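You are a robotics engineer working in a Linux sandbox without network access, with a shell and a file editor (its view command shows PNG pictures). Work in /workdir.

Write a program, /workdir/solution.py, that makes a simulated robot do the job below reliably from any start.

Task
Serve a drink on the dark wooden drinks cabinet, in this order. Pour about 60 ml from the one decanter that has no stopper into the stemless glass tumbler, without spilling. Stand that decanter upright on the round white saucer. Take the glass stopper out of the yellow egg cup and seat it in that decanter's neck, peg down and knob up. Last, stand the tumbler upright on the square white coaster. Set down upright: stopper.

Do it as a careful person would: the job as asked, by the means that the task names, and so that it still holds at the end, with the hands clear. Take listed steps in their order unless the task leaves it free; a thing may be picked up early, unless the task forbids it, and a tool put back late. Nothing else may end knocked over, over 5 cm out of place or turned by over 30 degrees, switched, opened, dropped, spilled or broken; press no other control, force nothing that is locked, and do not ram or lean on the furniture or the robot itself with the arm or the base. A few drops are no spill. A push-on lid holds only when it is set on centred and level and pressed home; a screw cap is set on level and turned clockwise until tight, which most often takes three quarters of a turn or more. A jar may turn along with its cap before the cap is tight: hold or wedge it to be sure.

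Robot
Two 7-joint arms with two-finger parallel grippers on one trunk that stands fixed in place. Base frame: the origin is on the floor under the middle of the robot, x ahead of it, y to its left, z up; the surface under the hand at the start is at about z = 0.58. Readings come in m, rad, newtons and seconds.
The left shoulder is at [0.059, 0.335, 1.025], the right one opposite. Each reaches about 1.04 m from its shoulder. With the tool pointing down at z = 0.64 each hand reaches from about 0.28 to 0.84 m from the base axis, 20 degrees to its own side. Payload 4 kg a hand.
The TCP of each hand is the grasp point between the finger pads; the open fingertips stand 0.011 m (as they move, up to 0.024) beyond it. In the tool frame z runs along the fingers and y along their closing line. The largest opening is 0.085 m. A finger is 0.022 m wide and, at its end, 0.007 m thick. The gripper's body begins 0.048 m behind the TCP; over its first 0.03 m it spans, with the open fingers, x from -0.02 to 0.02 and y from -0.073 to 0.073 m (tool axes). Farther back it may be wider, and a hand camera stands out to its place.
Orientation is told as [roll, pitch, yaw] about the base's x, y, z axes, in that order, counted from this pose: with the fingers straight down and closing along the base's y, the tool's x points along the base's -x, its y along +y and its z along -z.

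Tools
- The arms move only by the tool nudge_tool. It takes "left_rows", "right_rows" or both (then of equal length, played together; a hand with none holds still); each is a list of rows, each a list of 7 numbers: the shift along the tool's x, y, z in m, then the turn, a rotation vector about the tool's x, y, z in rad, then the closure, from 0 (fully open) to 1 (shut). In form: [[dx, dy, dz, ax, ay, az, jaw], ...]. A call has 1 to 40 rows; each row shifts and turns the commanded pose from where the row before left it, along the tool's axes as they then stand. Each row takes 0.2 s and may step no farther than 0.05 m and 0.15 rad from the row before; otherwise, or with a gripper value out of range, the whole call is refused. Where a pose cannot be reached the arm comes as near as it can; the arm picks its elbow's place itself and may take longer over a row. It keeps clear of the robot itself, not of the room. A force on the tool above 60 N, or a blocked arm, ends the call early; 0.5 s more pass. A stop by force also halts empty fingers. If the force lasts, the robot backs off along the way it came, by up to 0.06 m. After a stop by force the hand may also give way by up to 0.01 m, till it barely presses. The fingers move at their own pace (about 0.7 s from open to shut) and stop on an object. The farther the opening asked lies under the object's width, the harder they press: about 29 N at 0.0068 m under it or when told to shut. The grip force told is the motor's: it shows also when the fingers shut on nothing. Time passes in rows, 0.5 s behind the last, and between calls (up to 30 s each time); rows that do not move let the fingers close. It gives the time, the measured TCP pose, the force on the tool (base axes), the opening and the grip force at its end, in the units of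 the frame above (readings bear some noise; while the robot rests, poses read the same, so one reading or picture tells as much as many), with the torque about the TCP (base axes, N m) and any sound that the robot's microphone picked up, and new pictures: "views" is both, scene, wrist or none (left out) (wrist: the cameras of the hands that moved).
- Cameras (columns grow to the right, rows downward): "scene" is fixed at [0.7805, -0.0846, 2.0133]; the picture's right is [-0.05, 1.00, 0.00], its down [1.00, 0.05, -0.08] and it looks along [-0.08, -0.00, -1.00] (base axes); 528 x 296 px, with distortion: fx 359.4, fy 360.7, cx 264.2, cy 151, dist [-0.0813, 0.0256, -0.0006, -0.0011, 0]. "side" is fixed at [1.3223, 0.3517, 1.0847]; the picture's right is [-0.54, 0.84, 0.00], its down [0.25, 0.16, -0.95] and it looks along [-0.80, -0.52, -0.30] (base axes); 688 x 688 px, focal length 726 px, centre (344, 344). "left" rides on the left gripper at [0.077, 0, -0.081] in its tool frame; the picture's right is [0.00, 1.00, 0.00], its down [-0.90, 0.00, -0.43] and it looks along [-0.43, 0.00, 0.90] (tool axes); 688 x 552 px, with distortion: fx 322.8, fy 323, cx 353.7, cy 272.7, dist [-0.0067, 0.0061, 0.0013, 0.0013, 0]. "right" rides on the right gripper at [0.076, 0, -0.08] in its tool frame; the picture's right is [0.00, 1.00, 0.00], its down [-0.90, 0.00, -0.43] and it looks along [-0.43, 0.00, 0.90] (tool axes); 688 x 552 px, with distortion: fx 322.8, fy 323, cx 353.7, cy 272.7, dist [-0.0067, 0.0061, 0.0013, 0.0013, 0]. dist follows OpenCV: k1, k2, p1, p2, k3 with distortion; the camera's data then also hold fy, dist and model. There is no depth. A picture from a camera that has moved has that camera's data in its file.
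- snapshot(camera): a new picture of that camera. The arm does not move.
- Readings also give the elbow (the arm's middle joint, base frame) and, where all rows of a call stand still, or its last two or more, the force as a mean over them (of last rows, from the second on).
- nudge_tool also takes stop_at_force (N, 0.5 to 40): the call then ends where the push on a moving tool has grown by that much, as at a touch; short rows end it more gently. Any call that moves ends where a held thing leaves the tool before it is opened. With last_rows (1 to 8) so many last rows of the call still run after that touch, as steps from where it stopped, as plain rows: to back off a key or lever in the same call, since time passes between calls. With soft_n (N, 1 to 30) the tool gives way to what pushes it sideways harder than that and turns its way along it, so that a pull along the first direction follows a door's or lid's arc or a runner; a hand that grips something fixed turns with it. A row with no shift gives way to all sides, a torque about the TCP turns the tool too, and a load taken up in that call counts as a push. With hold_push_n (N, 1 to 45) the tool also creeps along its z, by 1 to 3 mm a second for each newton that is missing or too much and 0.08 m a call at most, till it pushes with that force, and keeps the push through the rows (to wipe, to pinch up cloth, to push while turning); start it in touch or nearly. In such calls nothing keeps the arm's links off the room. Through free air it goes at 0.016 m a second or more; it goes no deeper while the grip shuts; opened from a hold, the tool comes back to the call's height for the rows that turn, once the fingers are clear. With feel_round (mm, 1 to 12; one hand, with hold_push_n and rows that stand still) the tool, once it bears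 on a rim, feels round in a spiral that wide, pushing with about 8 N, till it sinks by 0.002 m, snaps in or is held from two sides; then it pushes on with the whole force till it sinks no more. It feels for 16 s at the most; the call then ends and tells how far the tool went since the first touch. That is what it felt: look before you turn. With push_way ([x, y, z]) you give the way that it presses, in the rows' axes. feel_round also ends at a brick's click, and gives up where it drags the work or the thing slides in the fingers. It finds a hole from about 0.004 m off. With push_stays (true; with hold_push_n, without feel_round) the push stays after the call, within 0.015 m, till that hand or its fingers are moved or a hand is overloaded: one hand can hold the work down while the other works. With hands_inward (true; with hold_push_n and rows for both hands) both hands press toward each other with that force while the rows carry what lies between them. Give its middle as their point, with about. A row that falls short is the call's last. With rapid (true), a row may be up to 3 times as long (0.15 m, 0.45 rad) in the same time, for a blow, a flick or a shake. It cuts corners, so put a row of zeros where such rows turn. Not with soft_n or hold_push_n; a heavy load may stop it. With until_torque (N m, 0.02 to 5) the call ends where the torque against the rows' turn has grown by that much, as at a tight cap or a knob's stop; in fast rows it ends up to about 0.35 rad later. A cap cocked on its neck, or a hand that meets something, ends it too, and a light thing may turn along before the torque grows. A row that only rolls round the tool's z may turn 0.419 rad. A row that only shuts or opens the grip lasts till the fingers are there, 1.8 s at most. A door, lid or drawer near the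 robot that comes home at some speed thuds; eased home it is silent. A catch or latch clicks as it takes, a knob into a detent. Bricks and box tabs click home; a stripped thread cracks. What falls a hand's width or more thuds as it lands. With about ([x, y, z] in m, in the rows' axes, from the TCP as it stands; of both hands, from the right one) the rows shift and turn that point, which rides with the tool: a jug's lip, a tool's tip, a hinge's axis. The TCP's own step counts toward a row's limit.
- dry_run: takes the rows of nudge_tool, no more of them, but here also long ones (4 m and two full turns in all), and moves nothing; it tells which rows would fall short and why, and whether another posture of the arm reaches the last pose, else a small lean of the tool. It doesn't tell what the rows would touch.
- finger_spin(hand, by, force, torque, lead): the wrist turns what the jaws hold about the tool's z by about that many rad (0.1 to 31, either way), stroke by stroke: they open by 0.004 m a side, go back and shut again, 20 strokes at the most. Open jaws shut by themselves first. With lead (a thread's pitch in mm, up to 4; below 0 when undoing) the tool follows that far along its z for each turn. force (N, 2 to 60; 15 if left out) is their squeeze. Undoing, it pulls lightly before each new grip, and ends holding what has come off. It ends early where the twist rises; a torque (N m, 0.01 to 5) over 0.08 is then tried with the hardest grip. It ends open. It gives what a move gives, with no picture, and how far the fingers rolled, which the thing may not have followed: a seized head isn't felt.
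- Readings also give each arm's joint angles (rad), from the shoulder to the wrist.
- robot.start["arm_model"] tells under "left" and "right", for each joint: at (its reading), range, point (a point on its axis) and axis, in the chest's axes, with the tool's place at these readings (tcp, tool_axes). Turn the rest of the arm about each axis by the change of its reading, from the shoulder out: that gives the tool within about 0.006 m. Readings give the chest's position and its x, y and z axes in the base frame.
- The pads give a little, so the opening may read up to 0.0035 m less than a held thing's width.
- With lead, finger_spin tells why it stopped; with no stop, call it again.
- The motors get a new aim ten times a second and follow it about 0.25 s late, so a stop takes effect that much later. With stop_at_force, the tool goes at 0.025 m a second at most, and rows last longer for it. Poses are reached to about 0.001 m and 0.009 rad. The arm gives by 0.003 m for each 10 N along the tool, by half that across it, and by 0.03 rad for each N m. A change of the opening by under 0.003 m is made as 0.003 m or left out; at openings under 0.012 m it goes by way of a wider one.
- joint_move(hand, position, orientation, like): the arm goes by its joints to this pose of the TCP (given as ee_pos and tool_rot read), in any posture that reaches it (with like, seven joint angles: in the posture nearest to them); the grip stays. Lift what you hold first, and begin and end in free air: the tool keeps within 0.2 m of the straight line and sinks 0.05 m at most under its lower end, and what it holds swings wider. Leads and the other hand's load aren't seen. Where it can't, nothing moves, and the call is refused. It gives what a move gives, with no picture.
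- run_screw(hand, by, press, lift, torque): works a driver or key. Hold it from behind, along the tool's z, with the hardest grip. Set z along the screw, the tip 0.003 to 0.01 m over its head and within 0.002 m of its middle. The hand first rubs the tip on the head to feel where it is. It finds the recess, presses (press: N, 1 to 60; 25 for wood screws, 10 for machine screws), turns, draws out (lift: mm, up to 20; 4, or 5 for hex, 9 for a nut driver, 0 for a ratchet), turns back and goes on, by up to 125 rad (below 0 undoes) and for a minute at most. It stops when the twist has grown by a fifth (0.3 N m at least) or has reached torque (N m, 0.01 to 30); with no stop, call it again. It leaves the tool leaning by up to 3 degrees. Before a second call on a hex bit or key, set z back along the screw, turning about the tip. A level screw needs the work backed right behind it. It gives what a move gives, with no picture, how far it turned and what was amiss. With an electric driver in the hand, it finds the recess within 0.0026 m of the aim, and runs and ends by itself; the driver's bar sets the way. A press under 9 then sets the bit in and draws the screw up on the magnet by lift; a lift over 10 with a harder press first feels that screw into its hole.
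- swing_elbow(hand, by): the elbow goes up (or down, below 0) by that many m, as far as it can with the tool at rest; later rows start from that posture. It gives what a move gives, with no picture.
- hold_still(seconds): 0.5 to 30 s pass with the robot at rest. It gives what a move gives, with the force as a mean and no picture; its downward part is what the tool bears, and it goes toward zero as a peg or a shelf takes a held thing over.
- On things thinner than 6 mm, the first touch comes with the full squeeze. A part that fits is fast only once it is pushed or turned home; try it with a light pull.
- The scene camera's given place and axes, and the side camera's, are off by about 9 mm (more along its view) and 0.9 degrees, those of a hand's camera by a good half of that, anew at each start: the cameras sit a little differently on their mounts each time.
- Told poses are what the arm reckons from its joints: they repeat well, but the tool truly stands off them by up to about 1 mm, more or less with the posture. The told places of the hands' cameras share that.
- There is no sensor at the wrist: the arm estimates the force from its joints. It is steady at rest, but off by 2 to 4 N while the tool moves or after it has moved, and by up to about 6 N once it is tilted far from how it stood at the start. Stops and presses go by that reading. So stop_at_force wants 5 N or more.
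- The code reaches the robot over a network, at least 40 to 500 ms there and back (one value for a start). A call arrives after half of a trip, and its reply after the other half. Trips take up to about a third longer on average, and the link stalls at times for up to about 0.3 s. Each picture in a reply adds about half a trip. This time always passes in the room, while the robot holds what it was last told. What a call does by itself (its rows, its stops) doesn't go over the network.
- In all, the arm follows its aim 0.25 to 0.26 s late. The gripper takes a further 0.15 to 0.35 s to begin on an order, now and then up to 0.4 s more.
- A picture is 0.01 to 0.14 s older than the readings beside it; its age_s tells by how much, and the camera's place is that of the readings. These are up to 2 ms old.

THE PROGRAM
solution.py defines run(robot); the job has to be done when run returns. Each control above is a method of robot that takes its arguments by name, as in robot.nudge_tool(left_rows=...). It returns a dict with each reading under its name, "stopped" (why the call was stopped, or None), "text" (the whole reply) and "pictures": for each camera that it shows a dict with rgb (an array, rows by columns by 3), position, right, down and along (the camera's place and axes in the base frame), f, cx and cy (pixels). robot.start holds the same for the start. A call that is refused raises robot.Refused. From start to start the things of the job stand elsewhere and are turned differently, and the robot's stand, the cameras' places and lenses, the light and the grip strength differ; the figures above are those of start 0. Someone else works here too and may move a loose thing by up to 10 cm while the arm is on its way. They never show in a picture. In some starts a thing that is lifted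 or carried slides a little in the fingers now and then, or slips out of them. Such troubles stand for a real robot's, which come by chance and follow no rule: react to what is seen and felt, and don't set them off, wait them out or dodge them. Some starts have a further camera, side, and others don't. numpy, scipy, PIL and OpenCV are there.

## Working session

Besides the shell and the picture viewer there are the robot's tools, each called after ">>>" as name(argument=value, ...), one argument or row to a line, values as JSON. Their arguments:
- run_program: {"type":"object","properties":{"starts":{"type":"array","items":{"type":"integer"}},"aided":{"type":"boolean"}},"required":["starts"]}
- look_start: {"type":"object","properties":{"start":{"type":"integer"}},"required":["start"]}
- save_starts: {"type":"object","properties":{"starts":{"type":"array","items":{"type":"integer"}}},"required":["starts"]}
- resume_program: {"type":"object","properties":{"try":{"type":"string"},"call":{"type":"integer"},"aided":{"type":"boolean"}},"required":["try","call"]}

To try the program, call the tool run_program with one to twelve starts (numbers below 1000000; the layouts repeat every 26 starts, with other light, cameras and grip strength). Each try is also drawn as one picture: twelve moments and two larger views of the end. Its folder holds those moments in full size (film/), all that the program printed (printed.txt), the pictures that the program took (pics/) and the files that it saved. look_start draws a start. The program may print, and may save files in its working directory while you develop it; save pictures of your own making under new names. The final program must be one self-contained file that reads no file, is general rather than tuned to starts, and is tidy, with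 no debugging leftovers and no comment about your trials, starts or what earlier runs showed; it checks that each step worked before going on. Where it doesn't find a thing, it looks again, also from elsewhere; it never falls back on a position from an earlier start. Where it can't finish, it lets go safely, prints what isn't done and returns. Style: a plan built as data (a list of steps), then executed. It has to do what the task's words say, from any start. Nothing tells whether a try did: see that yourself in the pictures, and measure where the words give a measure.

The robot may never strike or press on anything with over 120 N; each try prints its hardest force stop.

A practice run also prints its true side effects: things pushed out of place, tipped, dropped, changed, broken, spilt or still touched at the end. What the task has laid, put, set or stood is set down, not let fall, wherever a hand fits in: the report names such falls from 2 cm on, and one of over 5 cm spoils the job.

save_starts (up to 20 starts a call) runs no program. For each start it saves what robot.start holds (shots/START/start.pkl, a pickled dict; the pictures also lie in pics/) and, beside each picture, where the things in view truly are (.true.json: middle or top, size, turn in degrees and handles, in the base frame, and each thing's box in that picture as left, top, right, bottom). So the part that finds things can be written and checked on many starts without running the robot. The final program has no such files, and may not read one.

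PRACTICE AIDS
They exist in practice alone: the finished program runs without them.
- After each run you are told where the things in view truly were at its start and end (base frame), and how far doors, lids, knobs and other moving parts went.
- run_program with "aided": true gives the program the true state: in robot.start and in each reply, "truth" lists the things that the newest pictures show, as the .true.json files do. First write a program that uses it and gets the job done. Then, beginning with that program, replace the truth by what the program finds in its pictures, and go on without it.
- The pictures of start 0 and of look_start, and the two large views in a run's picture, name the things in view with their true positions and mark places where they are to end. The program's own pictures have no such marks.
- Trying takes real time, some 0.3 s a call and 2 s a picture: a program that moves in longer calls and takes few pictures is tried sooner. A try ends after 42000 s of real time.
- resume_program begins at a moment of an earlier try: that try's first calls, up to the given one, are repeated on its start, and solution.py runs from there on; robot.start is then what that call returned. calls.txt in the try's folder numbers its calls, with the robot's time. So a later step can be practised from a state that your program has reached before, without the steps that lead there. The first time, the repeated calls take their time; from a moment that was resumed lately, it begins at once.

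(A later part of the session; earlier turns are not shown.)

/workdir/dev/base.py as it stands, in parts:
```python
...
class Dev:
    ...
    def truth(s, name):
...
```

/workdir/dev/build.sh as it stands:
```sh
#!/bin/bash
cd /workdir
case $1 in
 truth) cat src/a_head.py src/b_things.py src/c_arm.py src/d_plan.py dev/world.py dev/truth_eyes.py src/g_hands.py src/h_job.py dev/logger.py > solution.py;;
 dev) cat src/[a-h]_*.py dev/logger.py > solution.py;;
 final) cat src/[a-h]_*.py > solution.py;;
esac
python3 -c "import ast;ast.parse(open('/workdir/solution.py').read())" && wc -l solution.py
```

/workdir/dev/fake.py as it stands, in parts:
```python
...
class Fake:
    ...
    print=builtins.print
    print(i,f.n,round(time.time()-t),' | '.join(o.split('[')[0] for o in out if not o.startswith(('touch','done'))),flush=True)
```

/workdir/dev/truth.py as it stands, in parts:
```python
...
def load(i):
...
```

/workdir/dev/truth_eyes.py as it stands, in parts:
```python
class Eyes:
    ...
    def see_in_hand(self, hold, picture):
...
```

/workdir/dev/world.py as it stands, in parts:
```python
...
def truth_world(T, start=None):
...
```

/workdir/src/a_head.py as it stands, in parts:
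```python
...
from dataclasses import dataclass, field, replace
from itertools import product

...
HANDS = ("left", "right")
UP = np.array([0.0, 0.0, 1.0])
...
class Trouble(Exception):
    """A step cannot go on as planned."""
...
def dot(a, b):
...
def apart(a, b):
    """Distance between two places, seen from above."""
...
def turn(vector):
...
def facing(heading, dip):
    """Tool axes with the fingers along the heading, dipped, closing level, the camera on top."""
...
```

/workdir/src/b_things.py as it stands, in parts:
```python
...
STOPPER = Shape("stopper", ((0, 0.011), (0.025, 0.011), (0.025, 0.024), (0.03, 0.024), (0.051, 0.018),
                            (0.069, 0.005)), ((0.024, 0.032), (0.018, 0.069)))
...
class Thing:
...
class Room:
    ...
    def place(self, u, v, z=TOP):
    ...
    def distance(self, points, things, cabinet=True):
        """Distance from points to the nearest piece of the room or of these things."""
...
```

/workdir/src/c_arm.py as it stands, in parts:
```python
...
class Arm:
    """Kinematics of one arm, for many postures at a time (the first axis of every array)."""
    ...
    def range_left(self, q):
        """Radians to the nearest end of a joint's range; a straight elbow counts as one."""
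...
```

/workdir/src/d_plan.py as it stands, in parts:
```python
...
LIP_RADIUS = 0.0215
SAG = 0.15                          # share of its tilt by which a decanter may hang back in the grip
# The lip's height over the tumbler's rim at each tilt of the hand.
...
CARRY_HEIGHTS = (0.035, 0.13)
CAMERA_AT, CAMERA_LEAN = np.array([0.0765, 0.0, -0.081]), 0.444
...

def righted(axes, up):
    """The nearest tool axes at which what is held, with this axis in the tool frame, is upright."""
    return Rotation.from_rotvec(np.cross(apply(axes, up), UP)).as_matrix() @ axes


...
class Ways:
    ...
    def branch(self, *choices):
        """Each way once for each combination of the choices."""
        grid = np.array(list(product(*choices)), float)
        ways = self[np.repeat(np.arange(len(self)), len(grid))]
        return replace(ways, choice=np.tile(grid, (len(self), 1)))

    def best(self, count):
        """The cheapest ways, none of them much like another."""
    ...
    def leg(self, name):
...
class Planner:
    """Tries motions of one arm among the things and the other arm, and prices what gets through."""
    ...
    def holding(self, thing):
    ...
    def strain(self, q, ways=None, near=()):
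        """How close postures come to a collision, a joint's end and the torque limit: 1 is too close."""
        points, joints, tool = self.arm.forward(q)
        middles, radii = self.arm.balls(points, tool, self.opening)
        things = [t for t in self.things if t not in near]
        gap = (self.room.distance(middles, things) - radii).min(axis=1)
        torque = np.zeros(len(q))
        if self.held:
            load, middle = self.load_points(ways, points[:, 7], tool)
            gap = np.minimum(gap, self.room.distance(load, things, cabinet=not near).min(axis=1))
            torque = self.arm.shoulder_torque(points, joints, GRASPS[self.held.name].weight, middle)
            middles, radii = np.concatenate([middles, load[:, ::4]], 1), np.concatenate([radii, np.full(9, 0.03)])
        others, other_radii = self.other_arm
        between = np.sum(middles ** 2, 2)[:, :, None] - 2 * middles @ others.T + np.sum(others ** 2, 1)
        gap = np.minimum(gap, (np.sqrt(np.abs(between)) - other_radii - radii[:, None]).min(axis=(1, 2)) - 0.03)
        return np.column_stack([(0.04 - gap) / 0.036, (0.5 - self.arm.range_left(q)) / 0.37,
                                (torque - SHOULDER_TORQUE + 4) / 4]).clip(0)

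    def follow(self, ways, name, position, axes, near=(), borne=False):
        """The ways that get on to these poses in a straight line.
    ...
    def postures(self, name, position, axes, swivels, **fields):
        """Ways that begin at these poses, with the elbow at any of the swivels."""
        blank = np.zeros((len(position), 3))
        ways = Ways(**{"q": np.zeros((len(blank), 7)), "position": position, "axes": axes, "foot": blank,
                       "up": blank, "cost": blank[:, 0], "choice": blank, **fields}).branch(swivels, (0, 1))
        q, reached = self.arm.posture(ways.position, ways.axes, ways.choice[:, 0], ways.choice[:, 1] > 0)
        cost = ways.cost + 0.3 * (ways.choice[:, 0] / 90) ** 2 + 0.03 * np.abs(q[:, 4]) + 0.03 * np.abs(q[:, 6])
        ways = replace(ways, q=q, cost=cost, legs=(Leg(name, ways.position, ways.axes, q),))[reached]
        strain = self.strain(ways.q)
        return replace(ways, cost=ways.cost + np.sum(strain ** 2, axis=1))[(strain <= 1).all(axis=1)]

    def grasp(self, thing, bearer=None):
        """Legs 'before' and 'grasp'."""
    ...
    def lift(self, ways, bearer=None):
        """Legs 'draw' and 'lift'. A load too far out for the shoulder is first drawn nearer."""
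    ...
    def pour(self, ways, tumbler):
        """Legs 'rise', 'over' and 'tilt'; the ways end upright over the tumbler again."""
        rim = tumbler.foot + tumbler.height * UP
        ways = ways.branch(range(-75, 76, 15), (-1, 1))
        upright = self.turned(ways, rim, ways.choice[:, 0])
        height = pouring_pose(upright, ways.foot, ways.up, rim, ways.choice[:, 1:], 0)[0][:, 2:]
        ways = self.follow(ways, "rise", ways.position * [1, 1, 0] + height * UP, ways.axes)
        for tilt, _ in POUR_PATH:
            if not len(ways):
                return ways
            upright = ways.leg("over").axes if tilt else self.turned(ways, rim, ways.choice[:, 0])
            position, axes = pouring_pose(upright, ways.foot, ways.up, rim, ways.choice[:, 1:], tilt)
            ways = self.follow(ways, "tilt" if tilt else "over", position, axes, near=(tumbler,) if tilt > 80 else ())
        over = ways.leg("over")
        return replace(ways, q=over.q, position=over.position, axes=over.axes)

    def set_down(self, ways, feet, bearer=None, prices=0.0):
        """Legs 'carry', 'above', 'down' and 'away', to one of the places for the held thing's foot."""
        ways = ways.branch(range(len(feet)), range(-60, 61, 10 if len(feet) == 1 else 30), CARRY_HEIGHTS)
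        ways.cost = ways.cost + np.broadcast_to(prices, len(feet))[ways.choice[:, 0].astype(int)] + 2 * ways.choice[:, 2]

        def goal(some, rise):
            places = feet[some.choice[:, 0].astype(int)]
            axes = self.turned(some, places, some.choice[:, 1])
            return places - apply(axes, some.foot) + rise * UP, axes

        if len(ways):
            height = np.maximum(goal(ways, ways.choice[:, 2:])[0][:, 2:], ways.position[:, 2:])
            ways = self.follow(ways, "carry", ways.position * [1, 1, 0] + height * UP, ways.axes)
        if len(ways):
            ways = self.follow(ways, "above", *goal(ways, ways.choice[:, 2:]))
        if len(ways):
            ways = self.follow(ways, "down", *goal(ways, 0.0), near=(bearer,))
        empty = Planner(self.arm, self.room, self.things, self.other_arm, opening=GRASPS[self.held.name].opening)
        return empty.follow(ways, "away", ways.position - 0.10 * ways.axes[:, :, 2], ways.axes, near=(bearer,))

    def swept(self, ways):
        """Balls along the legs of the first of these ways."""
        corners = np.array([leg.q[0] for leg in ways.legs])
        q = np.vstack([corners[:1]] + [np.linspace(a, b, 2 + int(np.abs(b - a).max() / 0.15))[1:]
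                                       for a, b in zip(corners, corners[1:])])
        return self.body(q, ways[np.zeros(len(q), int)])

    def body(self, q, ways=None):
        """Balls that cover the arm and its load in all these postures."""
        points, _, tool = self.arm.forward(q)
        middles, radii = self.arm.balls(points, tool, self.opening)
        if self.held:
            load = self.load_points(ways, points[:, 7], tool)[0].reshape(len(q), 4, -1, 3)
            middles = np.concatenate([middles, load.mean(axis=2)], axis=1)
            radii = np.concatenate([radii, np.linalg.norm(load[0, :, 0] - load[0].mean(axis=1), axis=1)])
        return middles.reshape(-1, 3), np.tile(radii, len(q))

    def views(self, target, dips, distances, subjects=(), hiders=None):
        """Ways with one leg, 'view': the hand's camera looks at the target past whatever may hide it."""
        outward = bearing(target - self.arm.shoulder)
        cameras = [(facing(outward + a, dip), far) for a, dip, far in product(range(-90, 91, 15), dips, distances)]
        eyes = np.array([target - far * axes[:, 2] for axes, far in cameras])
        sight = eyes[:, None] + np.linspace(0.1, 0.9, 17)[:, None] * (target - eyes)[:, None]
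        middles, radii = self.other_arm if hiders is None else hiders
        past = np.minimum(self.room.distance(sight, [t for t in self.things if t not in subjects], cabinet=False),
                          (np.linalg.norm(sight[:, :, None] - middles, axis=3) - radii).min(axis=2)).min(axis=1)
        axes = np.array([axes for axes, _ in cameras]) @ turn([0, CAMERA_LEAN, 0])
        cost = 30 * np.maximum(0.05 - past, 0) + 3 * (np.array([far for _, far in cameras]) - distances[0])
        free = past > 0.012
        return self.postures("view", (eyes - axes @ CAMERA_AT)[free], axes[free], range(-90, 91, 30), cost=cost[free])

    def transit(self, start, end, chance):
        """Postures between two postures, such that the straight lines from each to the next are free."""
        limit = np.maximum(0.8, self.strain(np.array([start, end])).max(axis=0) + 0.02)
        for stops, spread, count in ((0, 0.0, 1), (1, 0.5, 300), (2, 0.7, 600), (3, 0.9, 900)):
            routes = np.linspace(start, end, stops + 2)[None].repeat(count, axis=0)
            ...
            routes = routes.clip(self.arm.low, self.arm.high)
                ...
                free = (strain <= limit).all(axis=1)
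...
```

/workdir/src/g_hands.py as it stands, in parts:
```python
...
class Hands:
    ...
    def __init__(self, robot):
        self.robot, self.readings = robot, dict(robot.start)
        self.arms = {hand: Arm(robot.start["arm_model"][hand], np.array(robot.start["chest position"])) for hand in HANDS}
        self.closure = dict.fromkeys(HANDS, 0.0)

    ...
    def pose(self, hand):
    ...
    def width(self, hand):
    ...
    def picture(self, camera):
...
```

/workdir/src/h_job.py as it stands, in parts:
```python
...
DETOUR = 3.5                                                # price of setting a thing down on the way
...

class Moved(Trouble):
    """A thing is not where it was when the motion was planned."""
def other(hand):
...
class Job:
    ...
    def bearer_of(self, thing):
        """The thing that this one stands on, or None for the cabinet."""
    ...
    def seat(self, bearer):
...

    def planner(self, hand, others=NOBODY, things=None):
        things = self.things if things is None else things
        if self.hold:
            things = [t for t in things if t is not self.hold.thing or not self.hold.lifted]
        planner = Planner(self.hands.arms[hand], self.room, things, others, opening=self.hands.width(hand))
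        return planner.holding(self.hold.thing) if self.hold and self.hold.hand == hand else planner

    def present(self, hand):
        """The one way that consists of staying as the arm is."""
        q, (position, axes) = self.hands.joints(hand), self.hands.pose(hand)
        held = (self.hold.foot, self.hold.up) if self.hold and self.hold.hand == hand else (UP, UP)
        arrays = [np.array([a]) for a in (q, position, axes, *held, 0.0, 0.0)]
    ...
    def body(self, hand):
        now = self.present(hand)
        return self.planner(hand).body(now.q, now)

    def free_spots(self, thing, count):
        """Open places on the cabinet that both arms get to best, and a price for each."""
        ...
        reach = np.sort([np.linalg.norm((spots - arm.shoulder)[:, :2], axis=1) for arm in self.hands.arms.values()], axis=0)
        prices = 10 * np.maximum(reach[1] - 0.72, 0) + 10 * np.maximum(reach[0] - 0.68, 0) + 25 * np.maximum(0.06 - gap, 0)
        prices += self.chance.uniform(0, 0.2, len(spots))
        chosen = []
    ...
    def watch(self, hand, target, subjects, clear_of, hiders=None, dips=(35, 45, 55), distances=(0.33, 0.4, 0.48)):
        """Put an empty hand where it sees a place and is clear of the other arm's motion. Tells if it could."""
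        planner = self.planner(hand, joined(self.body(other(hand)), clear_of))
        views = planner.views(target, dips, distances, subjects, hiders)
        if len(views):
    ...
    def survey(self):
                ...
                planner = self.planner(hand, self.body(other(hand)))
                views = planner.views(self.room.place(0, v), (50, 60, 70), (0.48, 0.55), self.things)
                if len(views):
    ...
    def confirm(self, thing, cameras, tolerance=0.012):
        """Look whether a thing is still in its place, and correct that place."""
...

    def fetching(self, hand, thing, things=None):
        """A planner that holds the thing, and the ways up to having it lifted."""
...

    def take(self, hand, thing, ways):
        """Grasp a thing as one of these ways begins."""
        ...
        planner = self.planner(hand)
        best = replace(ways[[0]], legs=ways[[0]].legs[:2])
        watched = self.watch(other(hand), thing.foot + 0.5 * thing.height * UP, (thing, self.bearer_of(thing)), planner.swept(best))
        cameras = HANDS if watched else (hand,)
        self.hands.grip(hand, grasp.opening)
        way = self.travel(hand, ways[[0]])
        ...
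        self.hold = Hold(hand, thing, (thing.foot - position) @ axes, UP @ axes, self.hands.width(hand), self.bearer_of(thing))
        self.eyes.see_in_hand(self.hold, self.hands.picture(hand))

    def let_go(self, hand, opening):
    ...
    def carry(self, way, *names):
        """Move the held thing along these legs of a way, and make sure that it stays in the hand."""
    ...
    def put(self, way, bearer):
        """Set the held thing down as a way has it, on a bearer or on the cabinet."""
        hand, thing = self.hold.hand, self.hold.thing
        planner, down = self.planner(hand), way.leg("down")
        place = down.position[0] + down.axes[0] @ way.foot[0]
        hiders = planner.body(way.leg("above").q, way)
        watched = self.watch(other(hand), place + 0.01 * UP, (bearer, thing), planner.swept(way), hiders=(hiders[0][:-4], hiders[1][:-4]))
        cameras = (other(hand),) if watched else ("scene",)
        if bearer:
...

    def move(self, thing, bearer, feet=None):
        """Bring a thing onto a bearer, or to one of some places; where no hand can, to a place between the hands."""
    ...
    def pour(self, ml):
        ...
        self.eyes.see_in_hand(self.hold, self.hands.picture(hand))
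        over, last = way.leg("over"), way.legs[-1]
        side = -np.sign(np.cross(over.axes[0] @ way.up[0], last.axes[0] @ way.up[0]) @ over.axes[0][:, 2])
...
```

```bash
cd /workdir && cat > /tmp/t3.py <<'E'
import sys,time; sys.path.insert(0,'dev')
import truth
for f in ('src/a_head.py','src/b_things.py','src/c_arm.py','src/d_plan.py','dev/world.py'): exec(open(f).read())
NOBODY=(np.array([[-1.,0,0]]),np.array([0.01]))
for i,h in ((0,'right'),(2,'left'),(4,'left'),(5,'left'),(6,'right'),(10,'right'),(12,'left'),(14,'left'),(25,'left')):
    s,T=truth.load(i); room,things=truth_world(T); g={t.name:t for t in things}
    arm=Arm(s['arm_model'][h],np.array(s['chest position']))
    o='left' if h=='right' else 'right'
    arm2=Arm(s['arm_model'][o],np.array(s['chest position']))
    P=Planner(arm,room,things,NOBODY); H=P.holding(g['decanter'])
    w=H.pour(H.lift(P.grasp(g['decanter']).best(250)).best(80),g['tumbler']).best(12)
    out=[]
    for k in range(len(w)):
        way=w[[k]]
        hid=H.body(np.array([l.q[0] for l in way.legs[-2:]]),way[[0,0]])
        way=replace(way,legs=way.legs[4:])
        O=Planner(arm2,room,things,H.swept(way))
        a=O.views(g['tumbler'].foot+0.03*UP,(32,40,48),(0.28,0.34,0.42),(g['tumbler'],),hid)
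        b=O.views(g['tumbler'].foot+0.03*UP,(32,40,48),(0.28,0.34,0.42),(g['tumbler'],),NOBODY)
        out.append(f"{way.cost[0]:.1f}/{int(way.choice[0,1])}:{len(a)},{len(b)}"+(f"({a.cost.min():.1f})" if len(a) else ''))
    print(i,h,' '.join(out))
E
python3 /tmp/t3.py
```

```text
0 right 2.9/-1:0,0 3.1/-1:0,0 3.3/-1:0,0 3.5/-1:0,0 3.5/-1:0,0 3.5/1:0,0 3.6/-1:0,0 3.7/1:36,40(0.1) 3.7/-1:0,0 3.7/-1:0,0 3.9/-1:0,0 4.0/-1:0,0
2 left 0.9/-1:0,9 0.9/-1:0,9 1.0/-1:0,11 1.0/-1:0,10 1.1/-1:0,13 1.1/-1:0,0 1.2/-1:0,0 1.2/-1:0,9 1.2/-1:0,0 1.2/-1:0,0 1.2/-1:0,0 1.3/-1:11,25(2.1)
4 left 0.7/-1:0,29 0.8/-1:0,29 0.8/-1:0,29 0.8/1:19,25(1.4) 0.8/1:19,25(1.4) 0.8/1:19,25(1.4) 0.9/-1:0,29 1.0/-1:0,29 1.0/-1:0,29 1.0/1:19,25(1.4) 1.0/1:0,9 1.0/1:0,9
5 left 1.5/1:0,0 1.7/1:0,0 2.0/1:0,1 2.0/1:0,0 2.2/1:0,0 2.4/1:0,0 2.5/1:0,0 2.7/1:0,0 2.7/1:24,24(1.3) 2.7/1:24,24(1.3) 2.8/1:0,0 2.8/1:0,0
6 right 3.3/-1:0,16 3.8/-1:0,16 3.8/-1:0,13 4.2/-1:0,13 4.3/-1:0,12 4.3/1:0,8 4.6/-1:0,13 4.8/-1:0,16 4.8/1:0,8 4.9/-1:0,16 5.2/-1:0,16 5.5/1:0,8
10 right 3.2/-1:16,33(1.5) 3.6/-1:16,39(1.5) 3.7/-1:10,26(1.3) 3.7/-1:10,24(1.3) 4.2/1:0,0 4.3/1:0,0 4.5/-1:25,48(1.5) 4.9/1:0,0 5.0/1:0,0 5.0/1:0,16 5.5/1:0,0 6.1/1:0,0
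12 left 0.8/1:0,7 0.8/1:0,7 0.8/1:0,7 0.8/1:0,9 0.9/1:0,7 0.9/1:151,151(0.3) 1.0/1:151,151(0.3) 1.1/1:151,151(0.3) 1.1/1:151,151(0.3) 1.2/1:151,151(0.3) 1.2/1:0,15 1.2/1:212,212(0.1)
14 left 4.0/1:0,7 4.2/1:0,7 4.4/1:0,18 5.5/1:0,7 6.1/1:0,7 6.2/1:0,18 6.3/1:0,28
25 left 1.1/1:10,30(1.5) 1.1/-1:37,74(0.9) 1.2/-1:37,67(0.9) 1.2/-1:0,39 1.2/1:0,9 1.2/-1:0,39 1.2/-1:37,74(0.9) 1.2/-1:0,39 1.3/-1:0,39 1.3/-1:18,54(1.3) 1.3/-1:37,74(0.9) 1.3/-1:37,74(0.9)
```

```bash
cd /workdir && cat > /tmp/v.py <<'E'
import pickle,sys,cv2,numpy as np
D=pickle.load(open('runs/007_start0/dump.pkl','rb'))
S=[s for s in D['shots'] if s['cam']=='right']
print([s['tag'] for s in S])
cv2.imwrite('/tmp/o.png',np.hstack([S[0]['rgb'],S[-1]['rgb']])[:,:,::-1])
E
python3 /tmp/v.py
```

```text
['lift', 'tilt', 't94', 't100']
```

View /tmp/o.png

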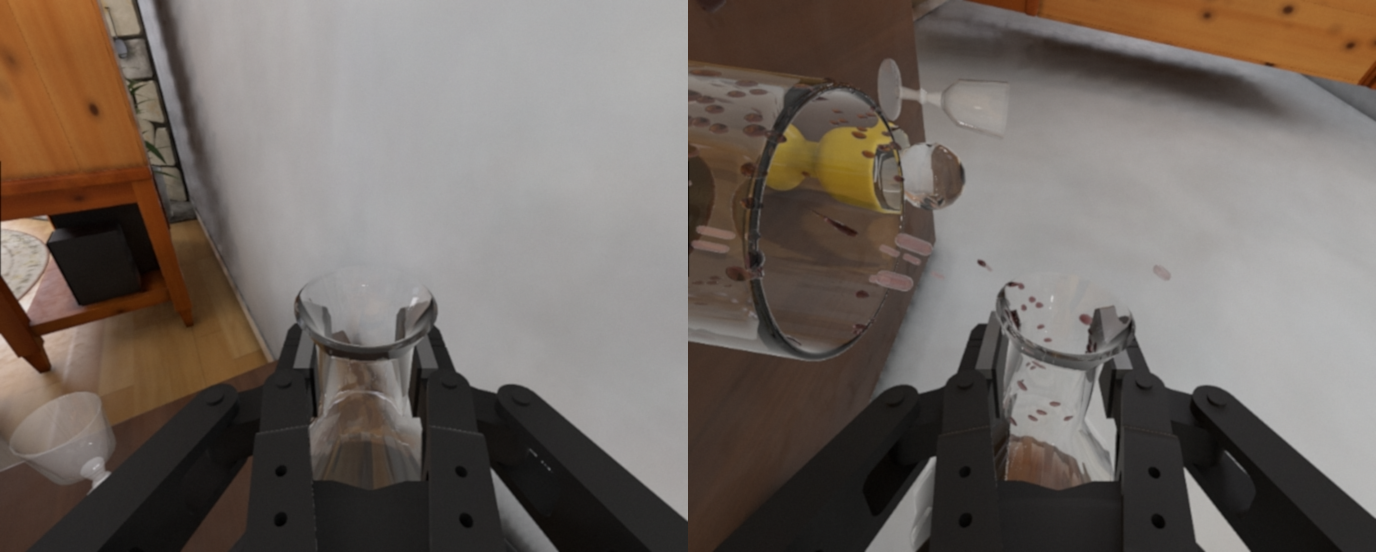

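```bash
cd /workdir && python3 - <<'E'
s=open('src/d_plan.py').read()
old=s[s.index("        cameras = [(facing(outward + a, dip), far)"):s.index("    def transit(")]
new='''        cameras = [(facing(outward + a, dip), far) for a, dip, far in product(range(-120, 121, 15), dips, distances)]
        eyes = np.array([target - far * axes[:, 2] for axes, far in cameras])
        sight = eyes[:, None] + np.linspace(0.1, 0.9, 17)[:, None] * (target - eyes)[:, None]
        middles, radii = self.other_arm if hiders is None else hiders
        past = np.minimum(self.room.distance(sight, [t for t in self.things if t not in subjects], cabinet=False),
                          (np.linalg.norm(sight[:, :, None] - middles, axis=3) - radii).min(axis=2)).min(axis=1)
        poses = [(eye, axes @ turn([0, 0, roll]) @ turn([0, CAMERA_LEAN, 0]),
                  30 * max(0.04 - gap, 0) + 4 * (far - distances[0]) + 0.1 * abs(roll))
                 for (axes, far), eye, gap in zip(cameras, eyes, past) if gap > 0.01 for roll in np.radians(rolls)]
        eyes, axes, cost = (np.array([pose[i] for pose in poses]).reshape(-1, *size) for i, size in enumerate(((3,), (3, 3), ())))
        return self.postures("view", eyes - axes @ CAMERA_AT, axes, range(-90, 91, 30), cost=cost)

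'''
s=s.replace(old,new).replace("subjects=(), hiders=None):","subjects=(), hiders=None, rolls=(0, 90, -90, 180)):")
open('src/d_plan.py','w').write(s)
E
time python3 /tmp/t3.py
```

```text
0 right 2.9/-1:22,54(0.8) 3.1/-1:26,54(0.8) 3.3/-1:22,54(0.8) 3.5/-1:22,54(0.8) 3.5/-1:39,60(0.8) 3.5/1:159,230(0.5) 3.6/-1:22,54(0.8) 3.7/1:1078,1156(0.1) 3.7/-1:22,54(0.8) 3.7/-1:22,54(0.8) 3.9/-1:26,54(0.8) 4.0/-1:71,90(0.8)
2 left 0.9/-1:14,23(1.6) 0.9/-1:0,23 1.0/-1:16,27(1.6) 1.0/-1:0,26 1.1/-1:0,29 1.1/-1:0,0 1.2/-1:0,0 1.2/-1:0,23 1.2/-1:0,0 1.2/-1:0,0 1.2/-1:0,0 1.3/-1:37,55(0.9)
4 left 0.7/-1:46,105(1.4) 0.8/-1:46,105(0.8) 0.8/-1:58,117(0.8) 0.8/1:33,80(1.2) 0.8/1:41,90(1.2) 0.8/1:41,90(1.2) 0.9/-1:16,83(1.3) 1.0/-1:20,96(1.1) 1.0/-1:20,96(1.1) 1.0/1:33,64(1.2) 1.0/1:17,33(2.1) 1.0/1:9,18(2.1)
5 left 1.5/1:19,27(1.8) 1.7/1:11,19(1.8) 2.0/1:178,192(0.7) 2.0/1:19,33(1.8) 2.2/1:11,25(1.8) 2.4/1:190,199(0.7) 2.5/1:69,69(1.0) 2.7/1:25,33(1.8) 2.7/1:336,369(0.6) 2.7/1:334,363(0.6) 2.8/1:17,25(1.8) 2.8/1:69,69(1.0)
6 right 3.3/-1:33,81(1.6) 3.8/-1:43,100(1.6) 3.8/-1:16,69(1.6) 4.2/-1:16,69(1.6) 4.3/-1:16,78(1.6) 4.3/1:11,73(2.1) 4.6/-1:16,79(1.6) 4.8/-1:34,95(1.6) 4.8/1:0,62 4.9/-1:31,93(1.6) 5.2/-1:34,87(1.6) 5.5/1:11,83(1.9)
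10 right 3.2/-1:40,62(1.2) 3.6/-1:40,68(1.2) 3.7/-1:34,77(1.1) 3.7/-1:35,76(1.1) 4.2/1:0,7 4.3/1:0,7 4.5/-1:57,100(1.2) 4.9/1:0,7 5.0/1:0,7 5.0/1:0,41 5.5/1:0,7 6.1/1:0,0
12 left 0.8/1:0,9 0.8/1:0,7 0.8/1:0,7 0.8/1:0,11 0.9/1:0,7 0.9/1:622,657(0.3) 1.0/1:622,657(0.3) 1.1/1:608,643(0.3) 1.1/1:608,643(0.3) 1.2/1:608,643(0.3) 1.2/1:7,27(2.3) 1.2/1:929,952(0.1)
14 left 4.0/1:0,37 4.2/1:0,37 4.4/1:0,48 5.5/1:0,37 6.1/1:0,17 6.2/1:0,48 6.3/1:0,58
25 left 1.1/1:33,87(1.3) 1.1/-1:218,306(0.5) 1.2/-1:168,234(0.5) 1.2/-1:69,121(0.8) 1.2/1:18,42(2.0) 1.2/-1:69,131(0.8) 1.2/-1:220,308(0.5) 1.2/-1:69,138(0.8) 1.3/-1:69,145(0.8) 1.3/-1:147,267(0.6) 1.3/-1:237,339(0.5) 1.3/-1:237,330(0.6)
real	1m26.518s
user	0m58.240s
sys	0m28.107s
```

```bash
cd /workdir && python3 - <<'E'
s=open('src/d_plan.py').read()
old=s[s.index("        others, other_radii = self.other_arm\n"):s.index("        return np.column_stack([(0.04 - gap)")]
new='''        free = gap > -0.01
        for some in np.array_split(np.flatnonzero(free), 1 + len(q) * len(self.other_arm[1]) // 20000):
            between = distances(middles[some], self.other_arm[0]) - self.other_arm[1]
            gap[some] = np.minimum(gap[some], (between.min(axis=2) - radii).min(axis=1) - 0.03)
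'''
s=s.replace(old,new)
s=s.replace("(np.linalg.norm(sight[:, :, None] - middles, axis=3) - radii).min(axis=2)","(distances(sight, middles) - radii).min(axis=2)")
s=s.replace('''def righted(axes, up):''','''def distances(points, others):
    return np.sqrt(np.abs(dot(points, points)[..., None] - 2 * points @ others.T + dot(others, others)))


def righted(axes, up):''')
s=s.replace('''        return middles.reshape(-1, 3), np.tile(radii, len(q))
''','''        balls = np.column_stack([middles.reshape(-1, 3), np.tile(radii, len(q))])
        balls = balls[np.unique(np.round(balls / [0.03, 0.03, 0.03, 0.01]), axis=0, return_index=True)[1]]
        return balls[:, :3], balls[:, 3]
''')
s=s.replace('''        strain = self.strain(ways.q)
        return replace(ways, cost''','''        ways = ways[self.arm.range_left(ways.q) > 0.13]
        strain = self.strain(ways.q)
        return replace(ways, cost''')
s=s.replace('''    def swept(self, ways):
        """Balls along the legs of the first of these ways."""
        corners = np.array([leg.q[0] for leg in ways.legs])
''','''    def swept(self, ways, *names):
        """Balls along these legs of the first of the ways."""
        corners = np.array([leg.q[0] for leg in ways.legs if leg.name in names])
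''')
s=s.replace('''            ways = self.follow(ways, "tilt" if tilt else "over", position, axes, near=(tumbler,) if tilt > 80 else ())''','''            ways = self.follow(ways, "pour" if tilt > 80 else "tilt" if tilt else "over", position, axes,
                               near=(tumbler,) if tilt > 80 else ())''')
s=s.replace("Legs 'rise', 'over' and 'tilt';","Legs 'rise', 'over', 'tilt' and 'pour';")
open('src/d_plan.py','w').write(s)

s=open('src/h_job.py').read()
old=s[s.index("    def planner(self, hand"):s.index("    def present(")]
new='''    def planner(self, hand, others=NOBODY, things=None):
        """A planner for a hand as if it were empty."""
        things = [t for t in things or self.things if not (self.hold and t is self.hold.thing)]
        return Planner(self.hands.arms[hand], self.room, things, others, opening=self.hands.width(hand))

    def loaded(self, hand):
        """A planner for a hand as it is."""
        planner = self.planner(hand)
        return planner.holding(self.hold.thing) if self.hold and self.hold.hand == hand else planner

'''
s=s.replace(old,new)
s=s.replace("return self.planner(hand).body(now.q, now)","return self.loaded(hand).body(now.q, now)")
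s=s.replace('''        prices = 10 * np.maximum(reach[1] - 0.72, 0) + 10 * np.maximum(reach[0] - 0.68, 0) + 25 * np.maximum(0.06 - gap, 0)
''','''        prices = 10 * np.maximum(reach[1] - 0.78, 0) + 8 * np.abs(reach[0] - 0.68) + 25 * np.maximum(0.06 - gap, 0)
''')
old=s[s.index("    def fetching(self"):s.index("    def take(")]
new='''    def fetching(self, thing, things):
        """For each hand that may take or has the thing: a planner that holds it, and the ways up to having it lifted."""
        if self.hold and self.hold.thing is thing:
            planner, now = self.planner(self.hold.hand, things=things).holding(thing), self.present(self.hold.hand)
            return [(self.hold.hand, planner, now if self.hold.lifted else planner.lift(now, self.hold.bearer))]
        bearer, planners = self.bearer_of(thing), [self.planner(hand, things=things) for hand in HANDS]
        return [(hand, planner.holding(thing), planner.holding(thing).lift(planner.grasp(thing, bearer).best(250), bearer))
                for hand, planner in zip(HANDS, planners)]

    def delivery(self, thing, things, bearer, places=None, prices=0.0):
        """The best option to set a thing on a bearer, or on one of some places of the cabinet."""
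        places = np.array([self.seat(bearer)]) if bearer else places
        return cheapest(Option(hand, planner.set_down(ways.best(60), places, bearer, prices), bearer)
                        for hand, planner, ways in self.fetching(thing, things))

    def imagined(self, thing, spot):
        """A thing as if it stood on a spot, and all things with it."""
        moved = Thing(thing.shape, spot)
        return moved, [moved if t is thing else t for t in self.things]

'''
s=s.replace(old,new)
s=s.replace('''        best = replace(ways[[0]], legs=ways[[0]].legs[:2])
        watched = self.watch(other(hand), thing.foot + 0.5 * thing.height * UP, (thing, self.bearer_of(thing)), planner.swept(best))
''','''        watched = self.watch(other(hand), thing.foot + 0.5 * thing.height * UP, (thing, self.bearer_of(thing)),
                             planner.swept(ways, "before", "grasp"))
''')
s=s.replace('''        planner, down = self.planner(hand), way.leg("down")''','''        planner, down = self.loaded(hand), way.leg("down")''')
s=s.replace('''        hiders = planner.body(way.leg("above").q, way)
        watched = self.watch(other(hand), place + 0.01 * UP, (bearer, thing), planner.swept(way), hiders=(hiders[0][:-4], hiders[1][:-4]))
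''','''        watched = self.watch(other(hand), place + 0.01 * UP, (bearer,), planner.swept(way, *(leg.name for leg in way.legs)),
                             hiders=self.planner(hand).swept(way, "above", "down"))
''')
old=s[s.index("    def move(self"):s.index("        self.eyes.see_in_hand(self.hold, self.hands.picture(hand))\n        over, last")]
new='''    def move(self, thing, choose):
        """Take a thing, unless it is in hand, and set it down; choose gives the option to go by."""
        while True:
            option = choose()
            print("move", thing.name, option.hand, "on", option.bearer and option.bearer.name, round(option.cost, 2))
            if not len(option.ways):
                raise Trouble(f"no way to move the {thing.name}")
            if self.hold:
                return self.put(option.ways.best(1), option.bearer)
            self.take(option.hand, thing, option.ways)

    def set_aside(self, thing):
        self.move(thing, lambda: self.delivery(thing, self.things, None, *self.free_spots(thing, 6)))

    def toward(self, thing, bearer):
        """The best option to bring a thing onto a bearer, or else to where it can be taken anew for that."""
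        direct = self.delivery(thing, self.things, bearer)
        if direct.cost < DETOUR + 1.5 or thing.shape is STOPPER:
            return direct
        spots, prices = self.free_spots(thing, 5)
        prices = prices + DETOUR + [self.delivery(*self.imagined(thing, spot), bearer).cost for spot in spots]
        return cheapest([direct, self.delivery(thing, self.things, None, spots, prices)])

    def stand(self, thing, on):
        """Stand a thing on another one."""
        thing, bearer = self.thing(thing), self.thing(on)
        if self.hold and self.hold.thing is not thing:
            self.set_aside(self.hold.thing)
        for _ in range(3):
            self.move(thing, lambda: self.toward(thing, bearer))
            if self.bearer_of(thing) is bearer and apart(thing.foot, bearer.foot) < 0.012:
                return
        raise Trouble(f"the {thing.name} does not stand on the {bearer.name}")

    # ---- pouring

    def gauging(self, hand, planner, way, tumbler):
        """What the views of the other hand have to meet, to see the level while this way of pouring is gone."""
        return dict(target=tumbler.foot + 0.03 * UP, subjects=(tumbler,), dips=(28, 36, 44), distances=(0.28, 0.34, 0.42),
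                    clear_of=planner.swept(way, "over", "tilt", "pour"), hiders=planner.swept(way, "pour"))

    def pouring(self, tumbler, things):
        """The best option to pour into a tumbler, with the other hand watching, and to set the decanter down."""
        decanter, saucer, options = self.thing("decanter"), self.thing("saucer"), []
        for hand, planner, ways in self.fetching(decanter, things):
            ways, watched = planner.pour(ways.best(80), tumbler), np.zeros(0)
            price = np.full(len(ways), np.inf)
            for _ in range(8):
                untried = np.isinf(price) & ~np.isin(np.arange(len(ways)), watched)
                if not untried.any() or ways.cost[untried].min() > (ways.cost + price).min():
                    break
                first = np.flatnonzero(untried)[np.argmin(ways.cost[untried])]
                alike = (ways.choice == ways.choice[first]).all(axis=1)
                needs = self.gauging(hand, planner, ways[[first]], tumbler)
                views = self.planner(other(hand), needs.pop("clear_of"), things).views(**needs)
                price[alike], watched = views.cost.min(initial=np.inf), np.append(watched, np.flatnonzero(alike))
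            ways = replace(ways, cost=ways.cost + price)[np.isfinite(price)].best(60)
            spots, prices = self.free_spots(decanter, 4)
            options += [Option(hand, planner.set_down(ways, np.array([self.seat(saucer)]), saucer), saucer),
                        Option(hand, planner.set_down(ways.best(20), spots, None, prices + DETOUR + 0.5), None)]
        return cheapest(options)

    def make_room(self, cost):
        """Move the tumbler to where the pouring costs much less than this, if there is such a place. Tells if it did."""
        tumbler = self.thing("tumbler")
        spots, prices = self.free_spots(tumbler, 6)
        prices = prices + DETOUR + [self.pouring(*self.imagined(tumbler, spot)).cost for spot in spots]
        choose = partial(self.delivery, tumbler, self.things, None, spots, prices)
        if choose().cost >= cost:
            return False
        self.move(tumbler, choose)
        return True

    def pour(self, ml):
        """Pour from the open decanter into the tumbler."""
        decanter, tumbler = self.thing("decanter"), self.thing("tumbler")
        if self.hold and self.hold.thing is not decanter:
            self.set_aside(self.hold.thing)
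        while True:
            option = self.pouring(tumbler, self.things)
            print("pour plan", option.hand, round(option.cost, 2), option.bearer and option.bearer.name)
            if not self.hold and option.cost > DETOUR + 4 and self.make_room(option.cost):
                continue
            if not len(option.ways):
                self.set_aside(decanter)
                raise Trouble("no way to pour from where the things stood")
            if self.hold:
                break
            self.take(option.hand, decanter, option.ways)
        hand, way, planner = option.hand, option.ways.best(1), self.loaded(option.hand)
        legs = ("now", "draw", "lift", "rise", "over")
        if self.watch(other(hand), tumbler.foot + 0.05 * UP, (tumbler,), planner.swept(way, *legs), planner.swept(way, "over")):
            self.confirm(tumbler, (other(hand),))
        self.carry(way, *legs)
        if not self.watch(other(hand), **self.gauging(hand, planner, way, tumbler)):
            raise Trouble("the free hand cannot watch the tumbler")
        self.confirm(tumbler, (other(hand),))
'''
s=s.replace(old,new)
s=s.replace('''over, last = way.leg("over"), way.legs[-1]''','''over, last = way.leg("over"), way.leg("pour")''')
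s=s.replace('''class Moved(Trouble):''','''class Option(namedtuple("Option", "hand ways bearer")):
    """The ways in which one hand can move a thing onto a bearer (None for the cabinet)."""

    @property
    def cost(self):
        return self.ways.cost.min(initial=np.inf)


def cheapest(options):
    return min(options, key=lambda option: option.cost)


class Moved(Trouble):''')
s=s.replace("views = planner.views(target, dips, distances, subjects, hiders)","views = planner.views(target, dips, distances, subjects, hiders)")
s=s.replace("(50, 60, 70), (0.48, 0.55), self.things)","(50, 60, 70), (0.48, 0.55), self.things, rolls=(0, 180))")
open('src/h_job.py','w').write(s)
s=open('src/a_head.py').read()
s=s.replace("from itertools","from functools import partial\nfrom itertools")
open('src/a_head.py','w').write(s)
s=open('src/d_plan.py').read()
s=s.replace('''        ways = ways.branch(range(len(feet)), range(-60, 61, 10 if len(feet) == 1 else 30), CARRY_HEIGHTS)
        ways.cost = ways.cost + np.broadcast_to(prices, len(feet))[ways.choice[:, 0].astype(int)] + 2 * ways.choice[:, 2]
''','''        ways = ways.branch(range(len(feet)), range(-60, 61, 10 if len(feet) == 1 else 20), CARRY_HEIGHTS)
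        ways.cost = ways.cost + np.broadcast_to(prices, len(feet))[ways.choice[:, 0].astype(int)] + 2 * ways.choice[:, 2]
        ways = ways[np.isfinite(ways.cost)]
''')
s=s.replace("grid = np.array(list(product(*choices)), float)","grid = np.array(list(product(*choices)), float).reshape(-1, len(choices))")
open('src/d_plan.py','w').write(s)
E
sed -i "s/o.split('\[')\[0\]/o/" dev/fake.py
dev/build.sh truth; export MALLOC_TRIM_THRESHOLD_=1000000000 MALLOC_MMAP_THRESHOLD_=1000000000 OMP_NUM_THREADS=1; (timeout 570 python3 dev/fake.py 0 1 2 3 4 5 6 7 8 9 10 11 12 > /tmp/f1 2>&1 &  timeout 570 python3 dev/fake.py 13 14 15 16 17 18 19 20 21 22 23 24 25 > /tmp/f2 2>&1; wait); cat /tmp/f1 /tmp/f2 | cut -c1-420
```

```text
1157 solution.py
Traceback (most recent call last):
  File "/workdir/dev/fake.py", line 42, in <module>
    f=Fake(i); t=time.time(); run(f)
                              ~~~^^^
  File "<string>", line 1116, in run
  File "<string>", line 844, in survey
  File "<string>", line 552, in views
TypeError: 'tuple' object is not callable
Traceback (most recent call last):
  File "/workdir/dev/fake.py", line 42, in <module>
    f=Fake(i); t=time.time(); run(f)
                              ~~~^^^
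  File "<string>", line 1116, in run
  File "<string>", line 844, in survey
  File "<string>", line 552, in views
TypeError: 'tuple' object is not callable
```

```bash
cd /workdir && sed -i 's/distances(/spans(/g' src/d_plan.py && dev/build.sh truth; cat > dev/fakeall.sh <<'E'
export MALLOC_TRIM_THRESHOLD_=1000000000 MALLOC_MMAP_THRESHOLD_=1000000000 OMP_NUM_THREADS=1 OPENBLAS_NUM_THREADS=1; cd /workdir
(timeout 570 python3 dev/fake.py 0 1 2 3 4 5 6 7 8 9 10 11 12 > /tmp/f1 2>&1 &  timeout 570 python3 dev/fake.py 13 14 15 16 17 18 19 20 21 22 23 24 25 > /tmp/f2 2>&1; wait); cat /tmp/f1 /tmp/f2 | cut -c1-420
E
bash dev/fakeall.sh
```

```text
1157 solution.py
0 75 6 pour plan right 4.39 saucer | pour plan right 3.99 saucer | move decanter right on saucer 0.53 | move stopper right on decanter 2.14 | move stopper right on decanter 2.11 | move tumbler left on coaster 0.28 | move tumbler left on coaster 0.22
1 87 7 pour plan left 5.16 saucer | pour plan left 4.86 saucer | move decanter left on saucer 1.73 | move stopper left on decanter 0.52 | move stopper left on decanter 0.48 | move tumbler left on coaster 1.34 | move tumbler left on coaster 1.77
2 88 5 pour plan left 2.47 saucer | pour plan left 2.33 saucer | move decanter left on saucer 0.43 | move stopper right on decanter 2.78 | move stopper right on decanter 1.85 | move tumbler left on coaster 0.34 | move tumbler left on coaster 0.72
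3 102 29 pour plan left 7.92 None | pour plan left 7.57 None | move decanter left on None 4.38 | move decanter right on saucer 0.48 | move decanter right on saucer 0.39 | move stopper left on decanter 0.57 | move stopper left on decanter 0.53 | move tumbler left on coaster 0.29 | move tumbler left on coaster 0.2
4 84 5 pour plan left 1.74 saucer | pour plan left 1.53 saucer | move decanter left on saucer 0.45 | move stopper left on decanter 0.94 | move stopper left on decanter 0.81 | move tumbler left on coaster 0.3 | move tumbler left on coaster 0.2
5 81 7 pour plan left 4.68 saucer | pour plan left 4.43 saucer | move decanter left on saucer 1.39 | move stopper left on decanter 0.5 | move stopper left on decanter 0.46 | move tumbler left on coaster 0.27 | move tumbler left on coaster 0.2
6 79 5 pour plan right 5.16 saucer | pour plan right 4.82 saucer | move decanter right on saucer 0.37 | move stopper right on decanter 0.61 | move stopper right on decanter 0.56 | move tumbler right on coaster 0.32 | move tumbler right on coaster 0.25
7 116 36 pour plan left inf saucer | move tumbler right on None 13.87 | move tumbler right on None 13.94 | pour plan left 8.33 None | pour plan left 8.03 None | move decanter left on None 4.52 | move decanter right on saucer 0.59 | move decanter right on saucer 0.5 | move stopper left on decanter 0.63 | move stopper left on decanter 0.59 | move tumbler left on coaster 0.92 | move tumbler left on coaster 0.82
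8 98 33 pour plan left 8.25 None | pour plan left 7.98 None | move decanter left on None 4.6 | move decanter right on saucer 0.54 | move decanter right on saucer 0.42 | move stopper right on decanter 0.47 | move stopper right on decanter 0.44 | move tumbler left on coaster 3.01 | move tumbler left on coaster 2.92
9 84 21 pour plan right 7.61 saucer | pour plan right 7.06 saucer | move decanter right on saucer 0.82 | move stopper right on decanter 0.53 | move stopper right on decanter 0.49 | move tumbler right on coaster 0.29 | move tumbler right on coaster 0.19
10 86 6 pour plan right 4.58 saucer | pour plan right 4.24 saucer | move decanter right on saucer 0.43 | move stopper right on decanter 0.48 | move stopper right on decanter 0.43 | move tumbler left on coaster 0.3 | move tumbler left on coaster 0.24
11 62 12 pour plan right 6.26 saucer | pour plan right 5.45 saucer | move decanter right on saucer 0.54 | move stopper left on decanter 0.54 | move stopper left on decanter 0.5 | move tumbler left on coaster 1.52 | stand the tumbler on the coaster: no free path for the right hand | move tumbler left on coaster 1.52 | stand the tumbler on the coaster: no free path for the right hand | move tumbler left on coaster 1.52
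12 7 10 pour plan left 1.79 saucer | pour about 60 ml into the tumbler: no free path for the right hand | pour plan left 1.79 saucer | pour about 60 ml into the tumbler: no free path for the right hand | pour plan left 1.79 saucer | pour about 60 ml into the tumbler: no free path for the right hand | pour plan left 1.79 saucer | pour about 60 ml into the tumbler: no free path for the right hand | pour plan left 1.79 
13 81 8 pour plan right 3.47 saucer | pour plan right 3.09 saucer | move decanter right on saucer 0.43 | move stopper right on decanter 0.51 | move stopper right on decanter 0.48 | move tumbler left on coaster 0.3 | move tumbler left on coaster 0.24
14 67 26 pour plan left 6.99 saucer | pour plan left 7.37 saucer | move decanter left on saucer 1.58 | move stopper left on decanter 0.49 | move stopper left on decanter 0.46 | move tumbler left on coaster 3.14 | move tumbler left on coaster inf | stand the tumbler on the coaster: no way to move the tumbler | move tumbler left on coaster inf | stand the tumbler on the coaster: no way to move the tumbler | move tumble
15 81 6 pour plan right 4.91 saucer | pour plan right 4.58 saucer | move decanter right on saucer 0.42 | move stopper right on decanter 0.52 | move stopper right on decanter 0.47 | move tumbler left on coaster 0.22 | move tumbler left on coaster 0.18
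16 77 6 pour plan right 4.29 saucer | pour plan right 3.98 saucer | move decanter right on saucer 0.38 | move stopper right on decanter 0.55 | move stopper right on decanter 0.52 | move tumbler left on coaster 0.41 | move tumbler left on coaster 0.28
17 79 6 pour plan right 3.81 saucer | pour plan right 3.56 saucer | move decanter right on saucer 0.54 | move stopper right on decanter 0.97 | move stopper right on decanter 0.94 | move tumbler left on coaster 0.22 | move tumbler left on coaster 0.18
18 78 4 pour plan left 6.31 saucer | pour plan left 6.17 saucer | move decanter left on saucer 1.76 | move stopper left on decanter 2.14 | move stopper left on decanter 2.03 | move tumbler right on coaster 0.5 | move tumbler right on coaster 0.37
19 117 29 pour plan left inf saucer | move tumbler right on None 11.34 | move tumbler right on None 10.72 | pour plan left 5.18 saucer | pour plan left 4.84 saucer | move decanter left on None 6.75 | move decanter right on saucer 2.32 | move decanter right on saucer 1.99 | move stopper right on decanter 1.09 | move stopper right on decanter 0.86 | move tumbler left on coaster 0.72 | move tumbler left on coaster 0.63
20 87 6 pour plan right 3.97 saucer | pour plan right 3.57 saucer | move decanter right on saucer 0.44 | move stopper left on decanter 0.56 | move stopper left on decanter 0.51 | move tumbler left on coaster 1.0 | move tumbler left on coaster 0.92
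21 81 6 pour plan left 3.75 saucer | pour plan left 3.42 saucer | move decanter left on saucer 0.41 | move stopper left on decanter 0.47 | move stopper left on decanter 0.44 | move tumbler left on coaster 0.74 | move tumbler left on coaster 0.65
22 77 18 pour plan left 8.32 saucer | pour plan left 7.8 saucer | move decanter left on saucer 2.73 | move stopper left on decanter 0.54 | move stopper left on decanter 0.49 | move tumbler left on coaster 0.56 | move tumbler left on coaster 0.46
23 83 6 pour plan right 6.97 saucer | pour plan right 6.54 saucer | move decanter right on saucer 0.38 | move stopper right on decanter 1.48 | move stopper right on decanter 1.23 | move tumbler right on coaster 1.38 | move tumbler right on coaster 1.26
24 82 6 pour plan right 5.01 saucer | pour plan right 4.87 saucer | move decanter right on saucer 0.45 | move stopper left on decanter 0.68 | move stopper left on decanter 0.62 | move tumbler left on coaster 0.3 | move tumbler left on coaster 0.21
25 84 6 pour plan left 2.17 saucer | pour plan left 1.96 saucer | move decanter left on saucer 0.5 | move stopper right on decanter 0.8 | move stopper right on decanter 0.65 | move tumbler right on coaster 0.31 | move tumbler right on coaster 0.24
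```

```bash
cd /workdir && cat > /tmp/t4.py <<'E'
import sys; a=sys.argv[1:]; sys.argv=sys.argv[:1]
src=open('dev/fake.py').read().split('import time,builtins')[0]
exec(src)
old=Planner.transit
def tr(self,start,end,chance):
    r=old(self,start,end,chance)
    if r is None:
        print('FAIL',np.round(start,2),np.round(end,2),np.round(self.strain(np.array([start,end])),2).tolist(), np.round(self.arm.pose(start)[0],2),np.round(self.arm.pose(end)[0],2))
    return r
Planner.transit=tr
PLAN=PLAN
for i in a:
    f=Fake(int(i)); job=Job(f)
    try:
        for st in PLAN: st.action(job,**st.arguments)
    except Trouble as e: print(e, {h:np.round(job.hands.pose(h)[0],2) for h in HANDS})
E
python3 /tmp/t4.py 11 12 14 | grep -v "^touch\|^move\|^pour" | cut -c1-250
```

```text
FAIL [-0.67  0.69  0.    2.06  1.78 -1.07  0.82] [-0.67  0.94 -0.68  1.92  0.19 -0.29 -0.57] [[0.0, 0.07, 0.0], [0.77, 0.0, 0.0]] [ 0.53 -0.37  0.9 ] [ 0.7  -0.34  0.83]
FAIL [-0.67  0.69  0.    2.06  1.78 -1.07  0.82] [-0.23  0.79 -0.    1.94  0.93 -0.58 -1.59] [[0.0, 0.07, 0.0], [0.77, 0.0, 0.0]] [ 0.53 -0.37  0.9 ] [ 0.7  -0.34  0.83]
FAIL [-0.67  0.69  0.    2.06  1.78 -1.07  0.82] [ 0.23  0.9   0.69  1.95  1.01 -0.98 -1.98] [[0.0, 0.07, 0.0], [0.77, 0.0, 0.0]] [ 0.53 -0.37  0.9 ] [ 0.7  -0.34  0.83]
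FAIL [-0.67  0.69  0.    2.06  1.78 -1.07  0.82] [-0.9   1.24 -1.18  1.91 -0.82 -0.48  0.73] [[0.0, 0.07, 0.0], [0.77, 0.0, 0.0]] [ 0.53 -0.37  0.9 ] [ 0.7  -0.34  0.83]
FAIL [-0.67  0.69  0.    2.06  1.78 -1.07  0.82] [-0.22  0.79  0.    1.94 -2.22  0.58  1.55] [[0.0, 0.07, 0.0], [0.77, 0.0, 0.0]] [ 0.53 -0.37  0.9 ] [ 0.7  -0.34  0.83]
FAIL [-0.67  0.69  0.    2.06  1.78 -1.07  0.82] [ 0.23  0.9   0.69  1.96 -2.13  0.98  1.16] [[0.0, 0.07, 0.0], [0.77, 0.0, 0.0]] [ 0.53 -0.37  0.9 ] [ 0.7  -0.34  0.83]
no free path for the right hand {'left': array([ 0.64, -0.23,  0.9 ]), 'right': array([ 0.53, -0.37,  0.9 ])}
FAIL [ 0.57  1.18 -0.    0.93 -1.43  0.88  1.92] [ 1.35  1.57  1.57  0.59 -1.58  0.54 -1.27] [[0.68, 0.0, 0.0], [0.77, 0.29, 0.0]] [0.62 0.31 0.9 ] [0.59 0.47 0.85]
FAIL [ 0.57  1.18 -0.    0.93 -1.43  0.88  1.92] [ 1.35  1.57  1.57  0.59  1.57 -0.54  1.87] [[0.68, 0.0, 0.0], [0.77, 0.29, 0.0]] [0.62 0.31 0.9 ] [0.59 0.47 0.85]
FAIL [ 0.57  1.18 -0.    0.93 -1.43  0.88  1.92] [ 1.3   1.45  1.05  0.59 -0.98  0.37 -1.37] [[0.68, 0.0, 0.0], [0.93, 0.3, 0.0]] [0.62 0.31 0.9 ] [0.59 0.47 0.85]
FAIL [ 0.57  1.18 -0.    0.93 -1.43  0.88  1.92] [ 1.3   1.45  1.05  0.59  2.16 -0.37  1.77] [[0.68, 0.0, 0.0], [0.91, 0.31, 0.0]] [0.62 0.31 0.9 ] [0.59 0.47 0.85]
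no free path for the right hand {'left': array([0.5 , 0.17, 0.92]), 'right': array([0.62, 0.31, 0.9 ])}
no way to move the tumbler {'left': array([0.59, 0.65, 0.65]), 'right': array([ 0.49, -0.08,  1.02])}
```

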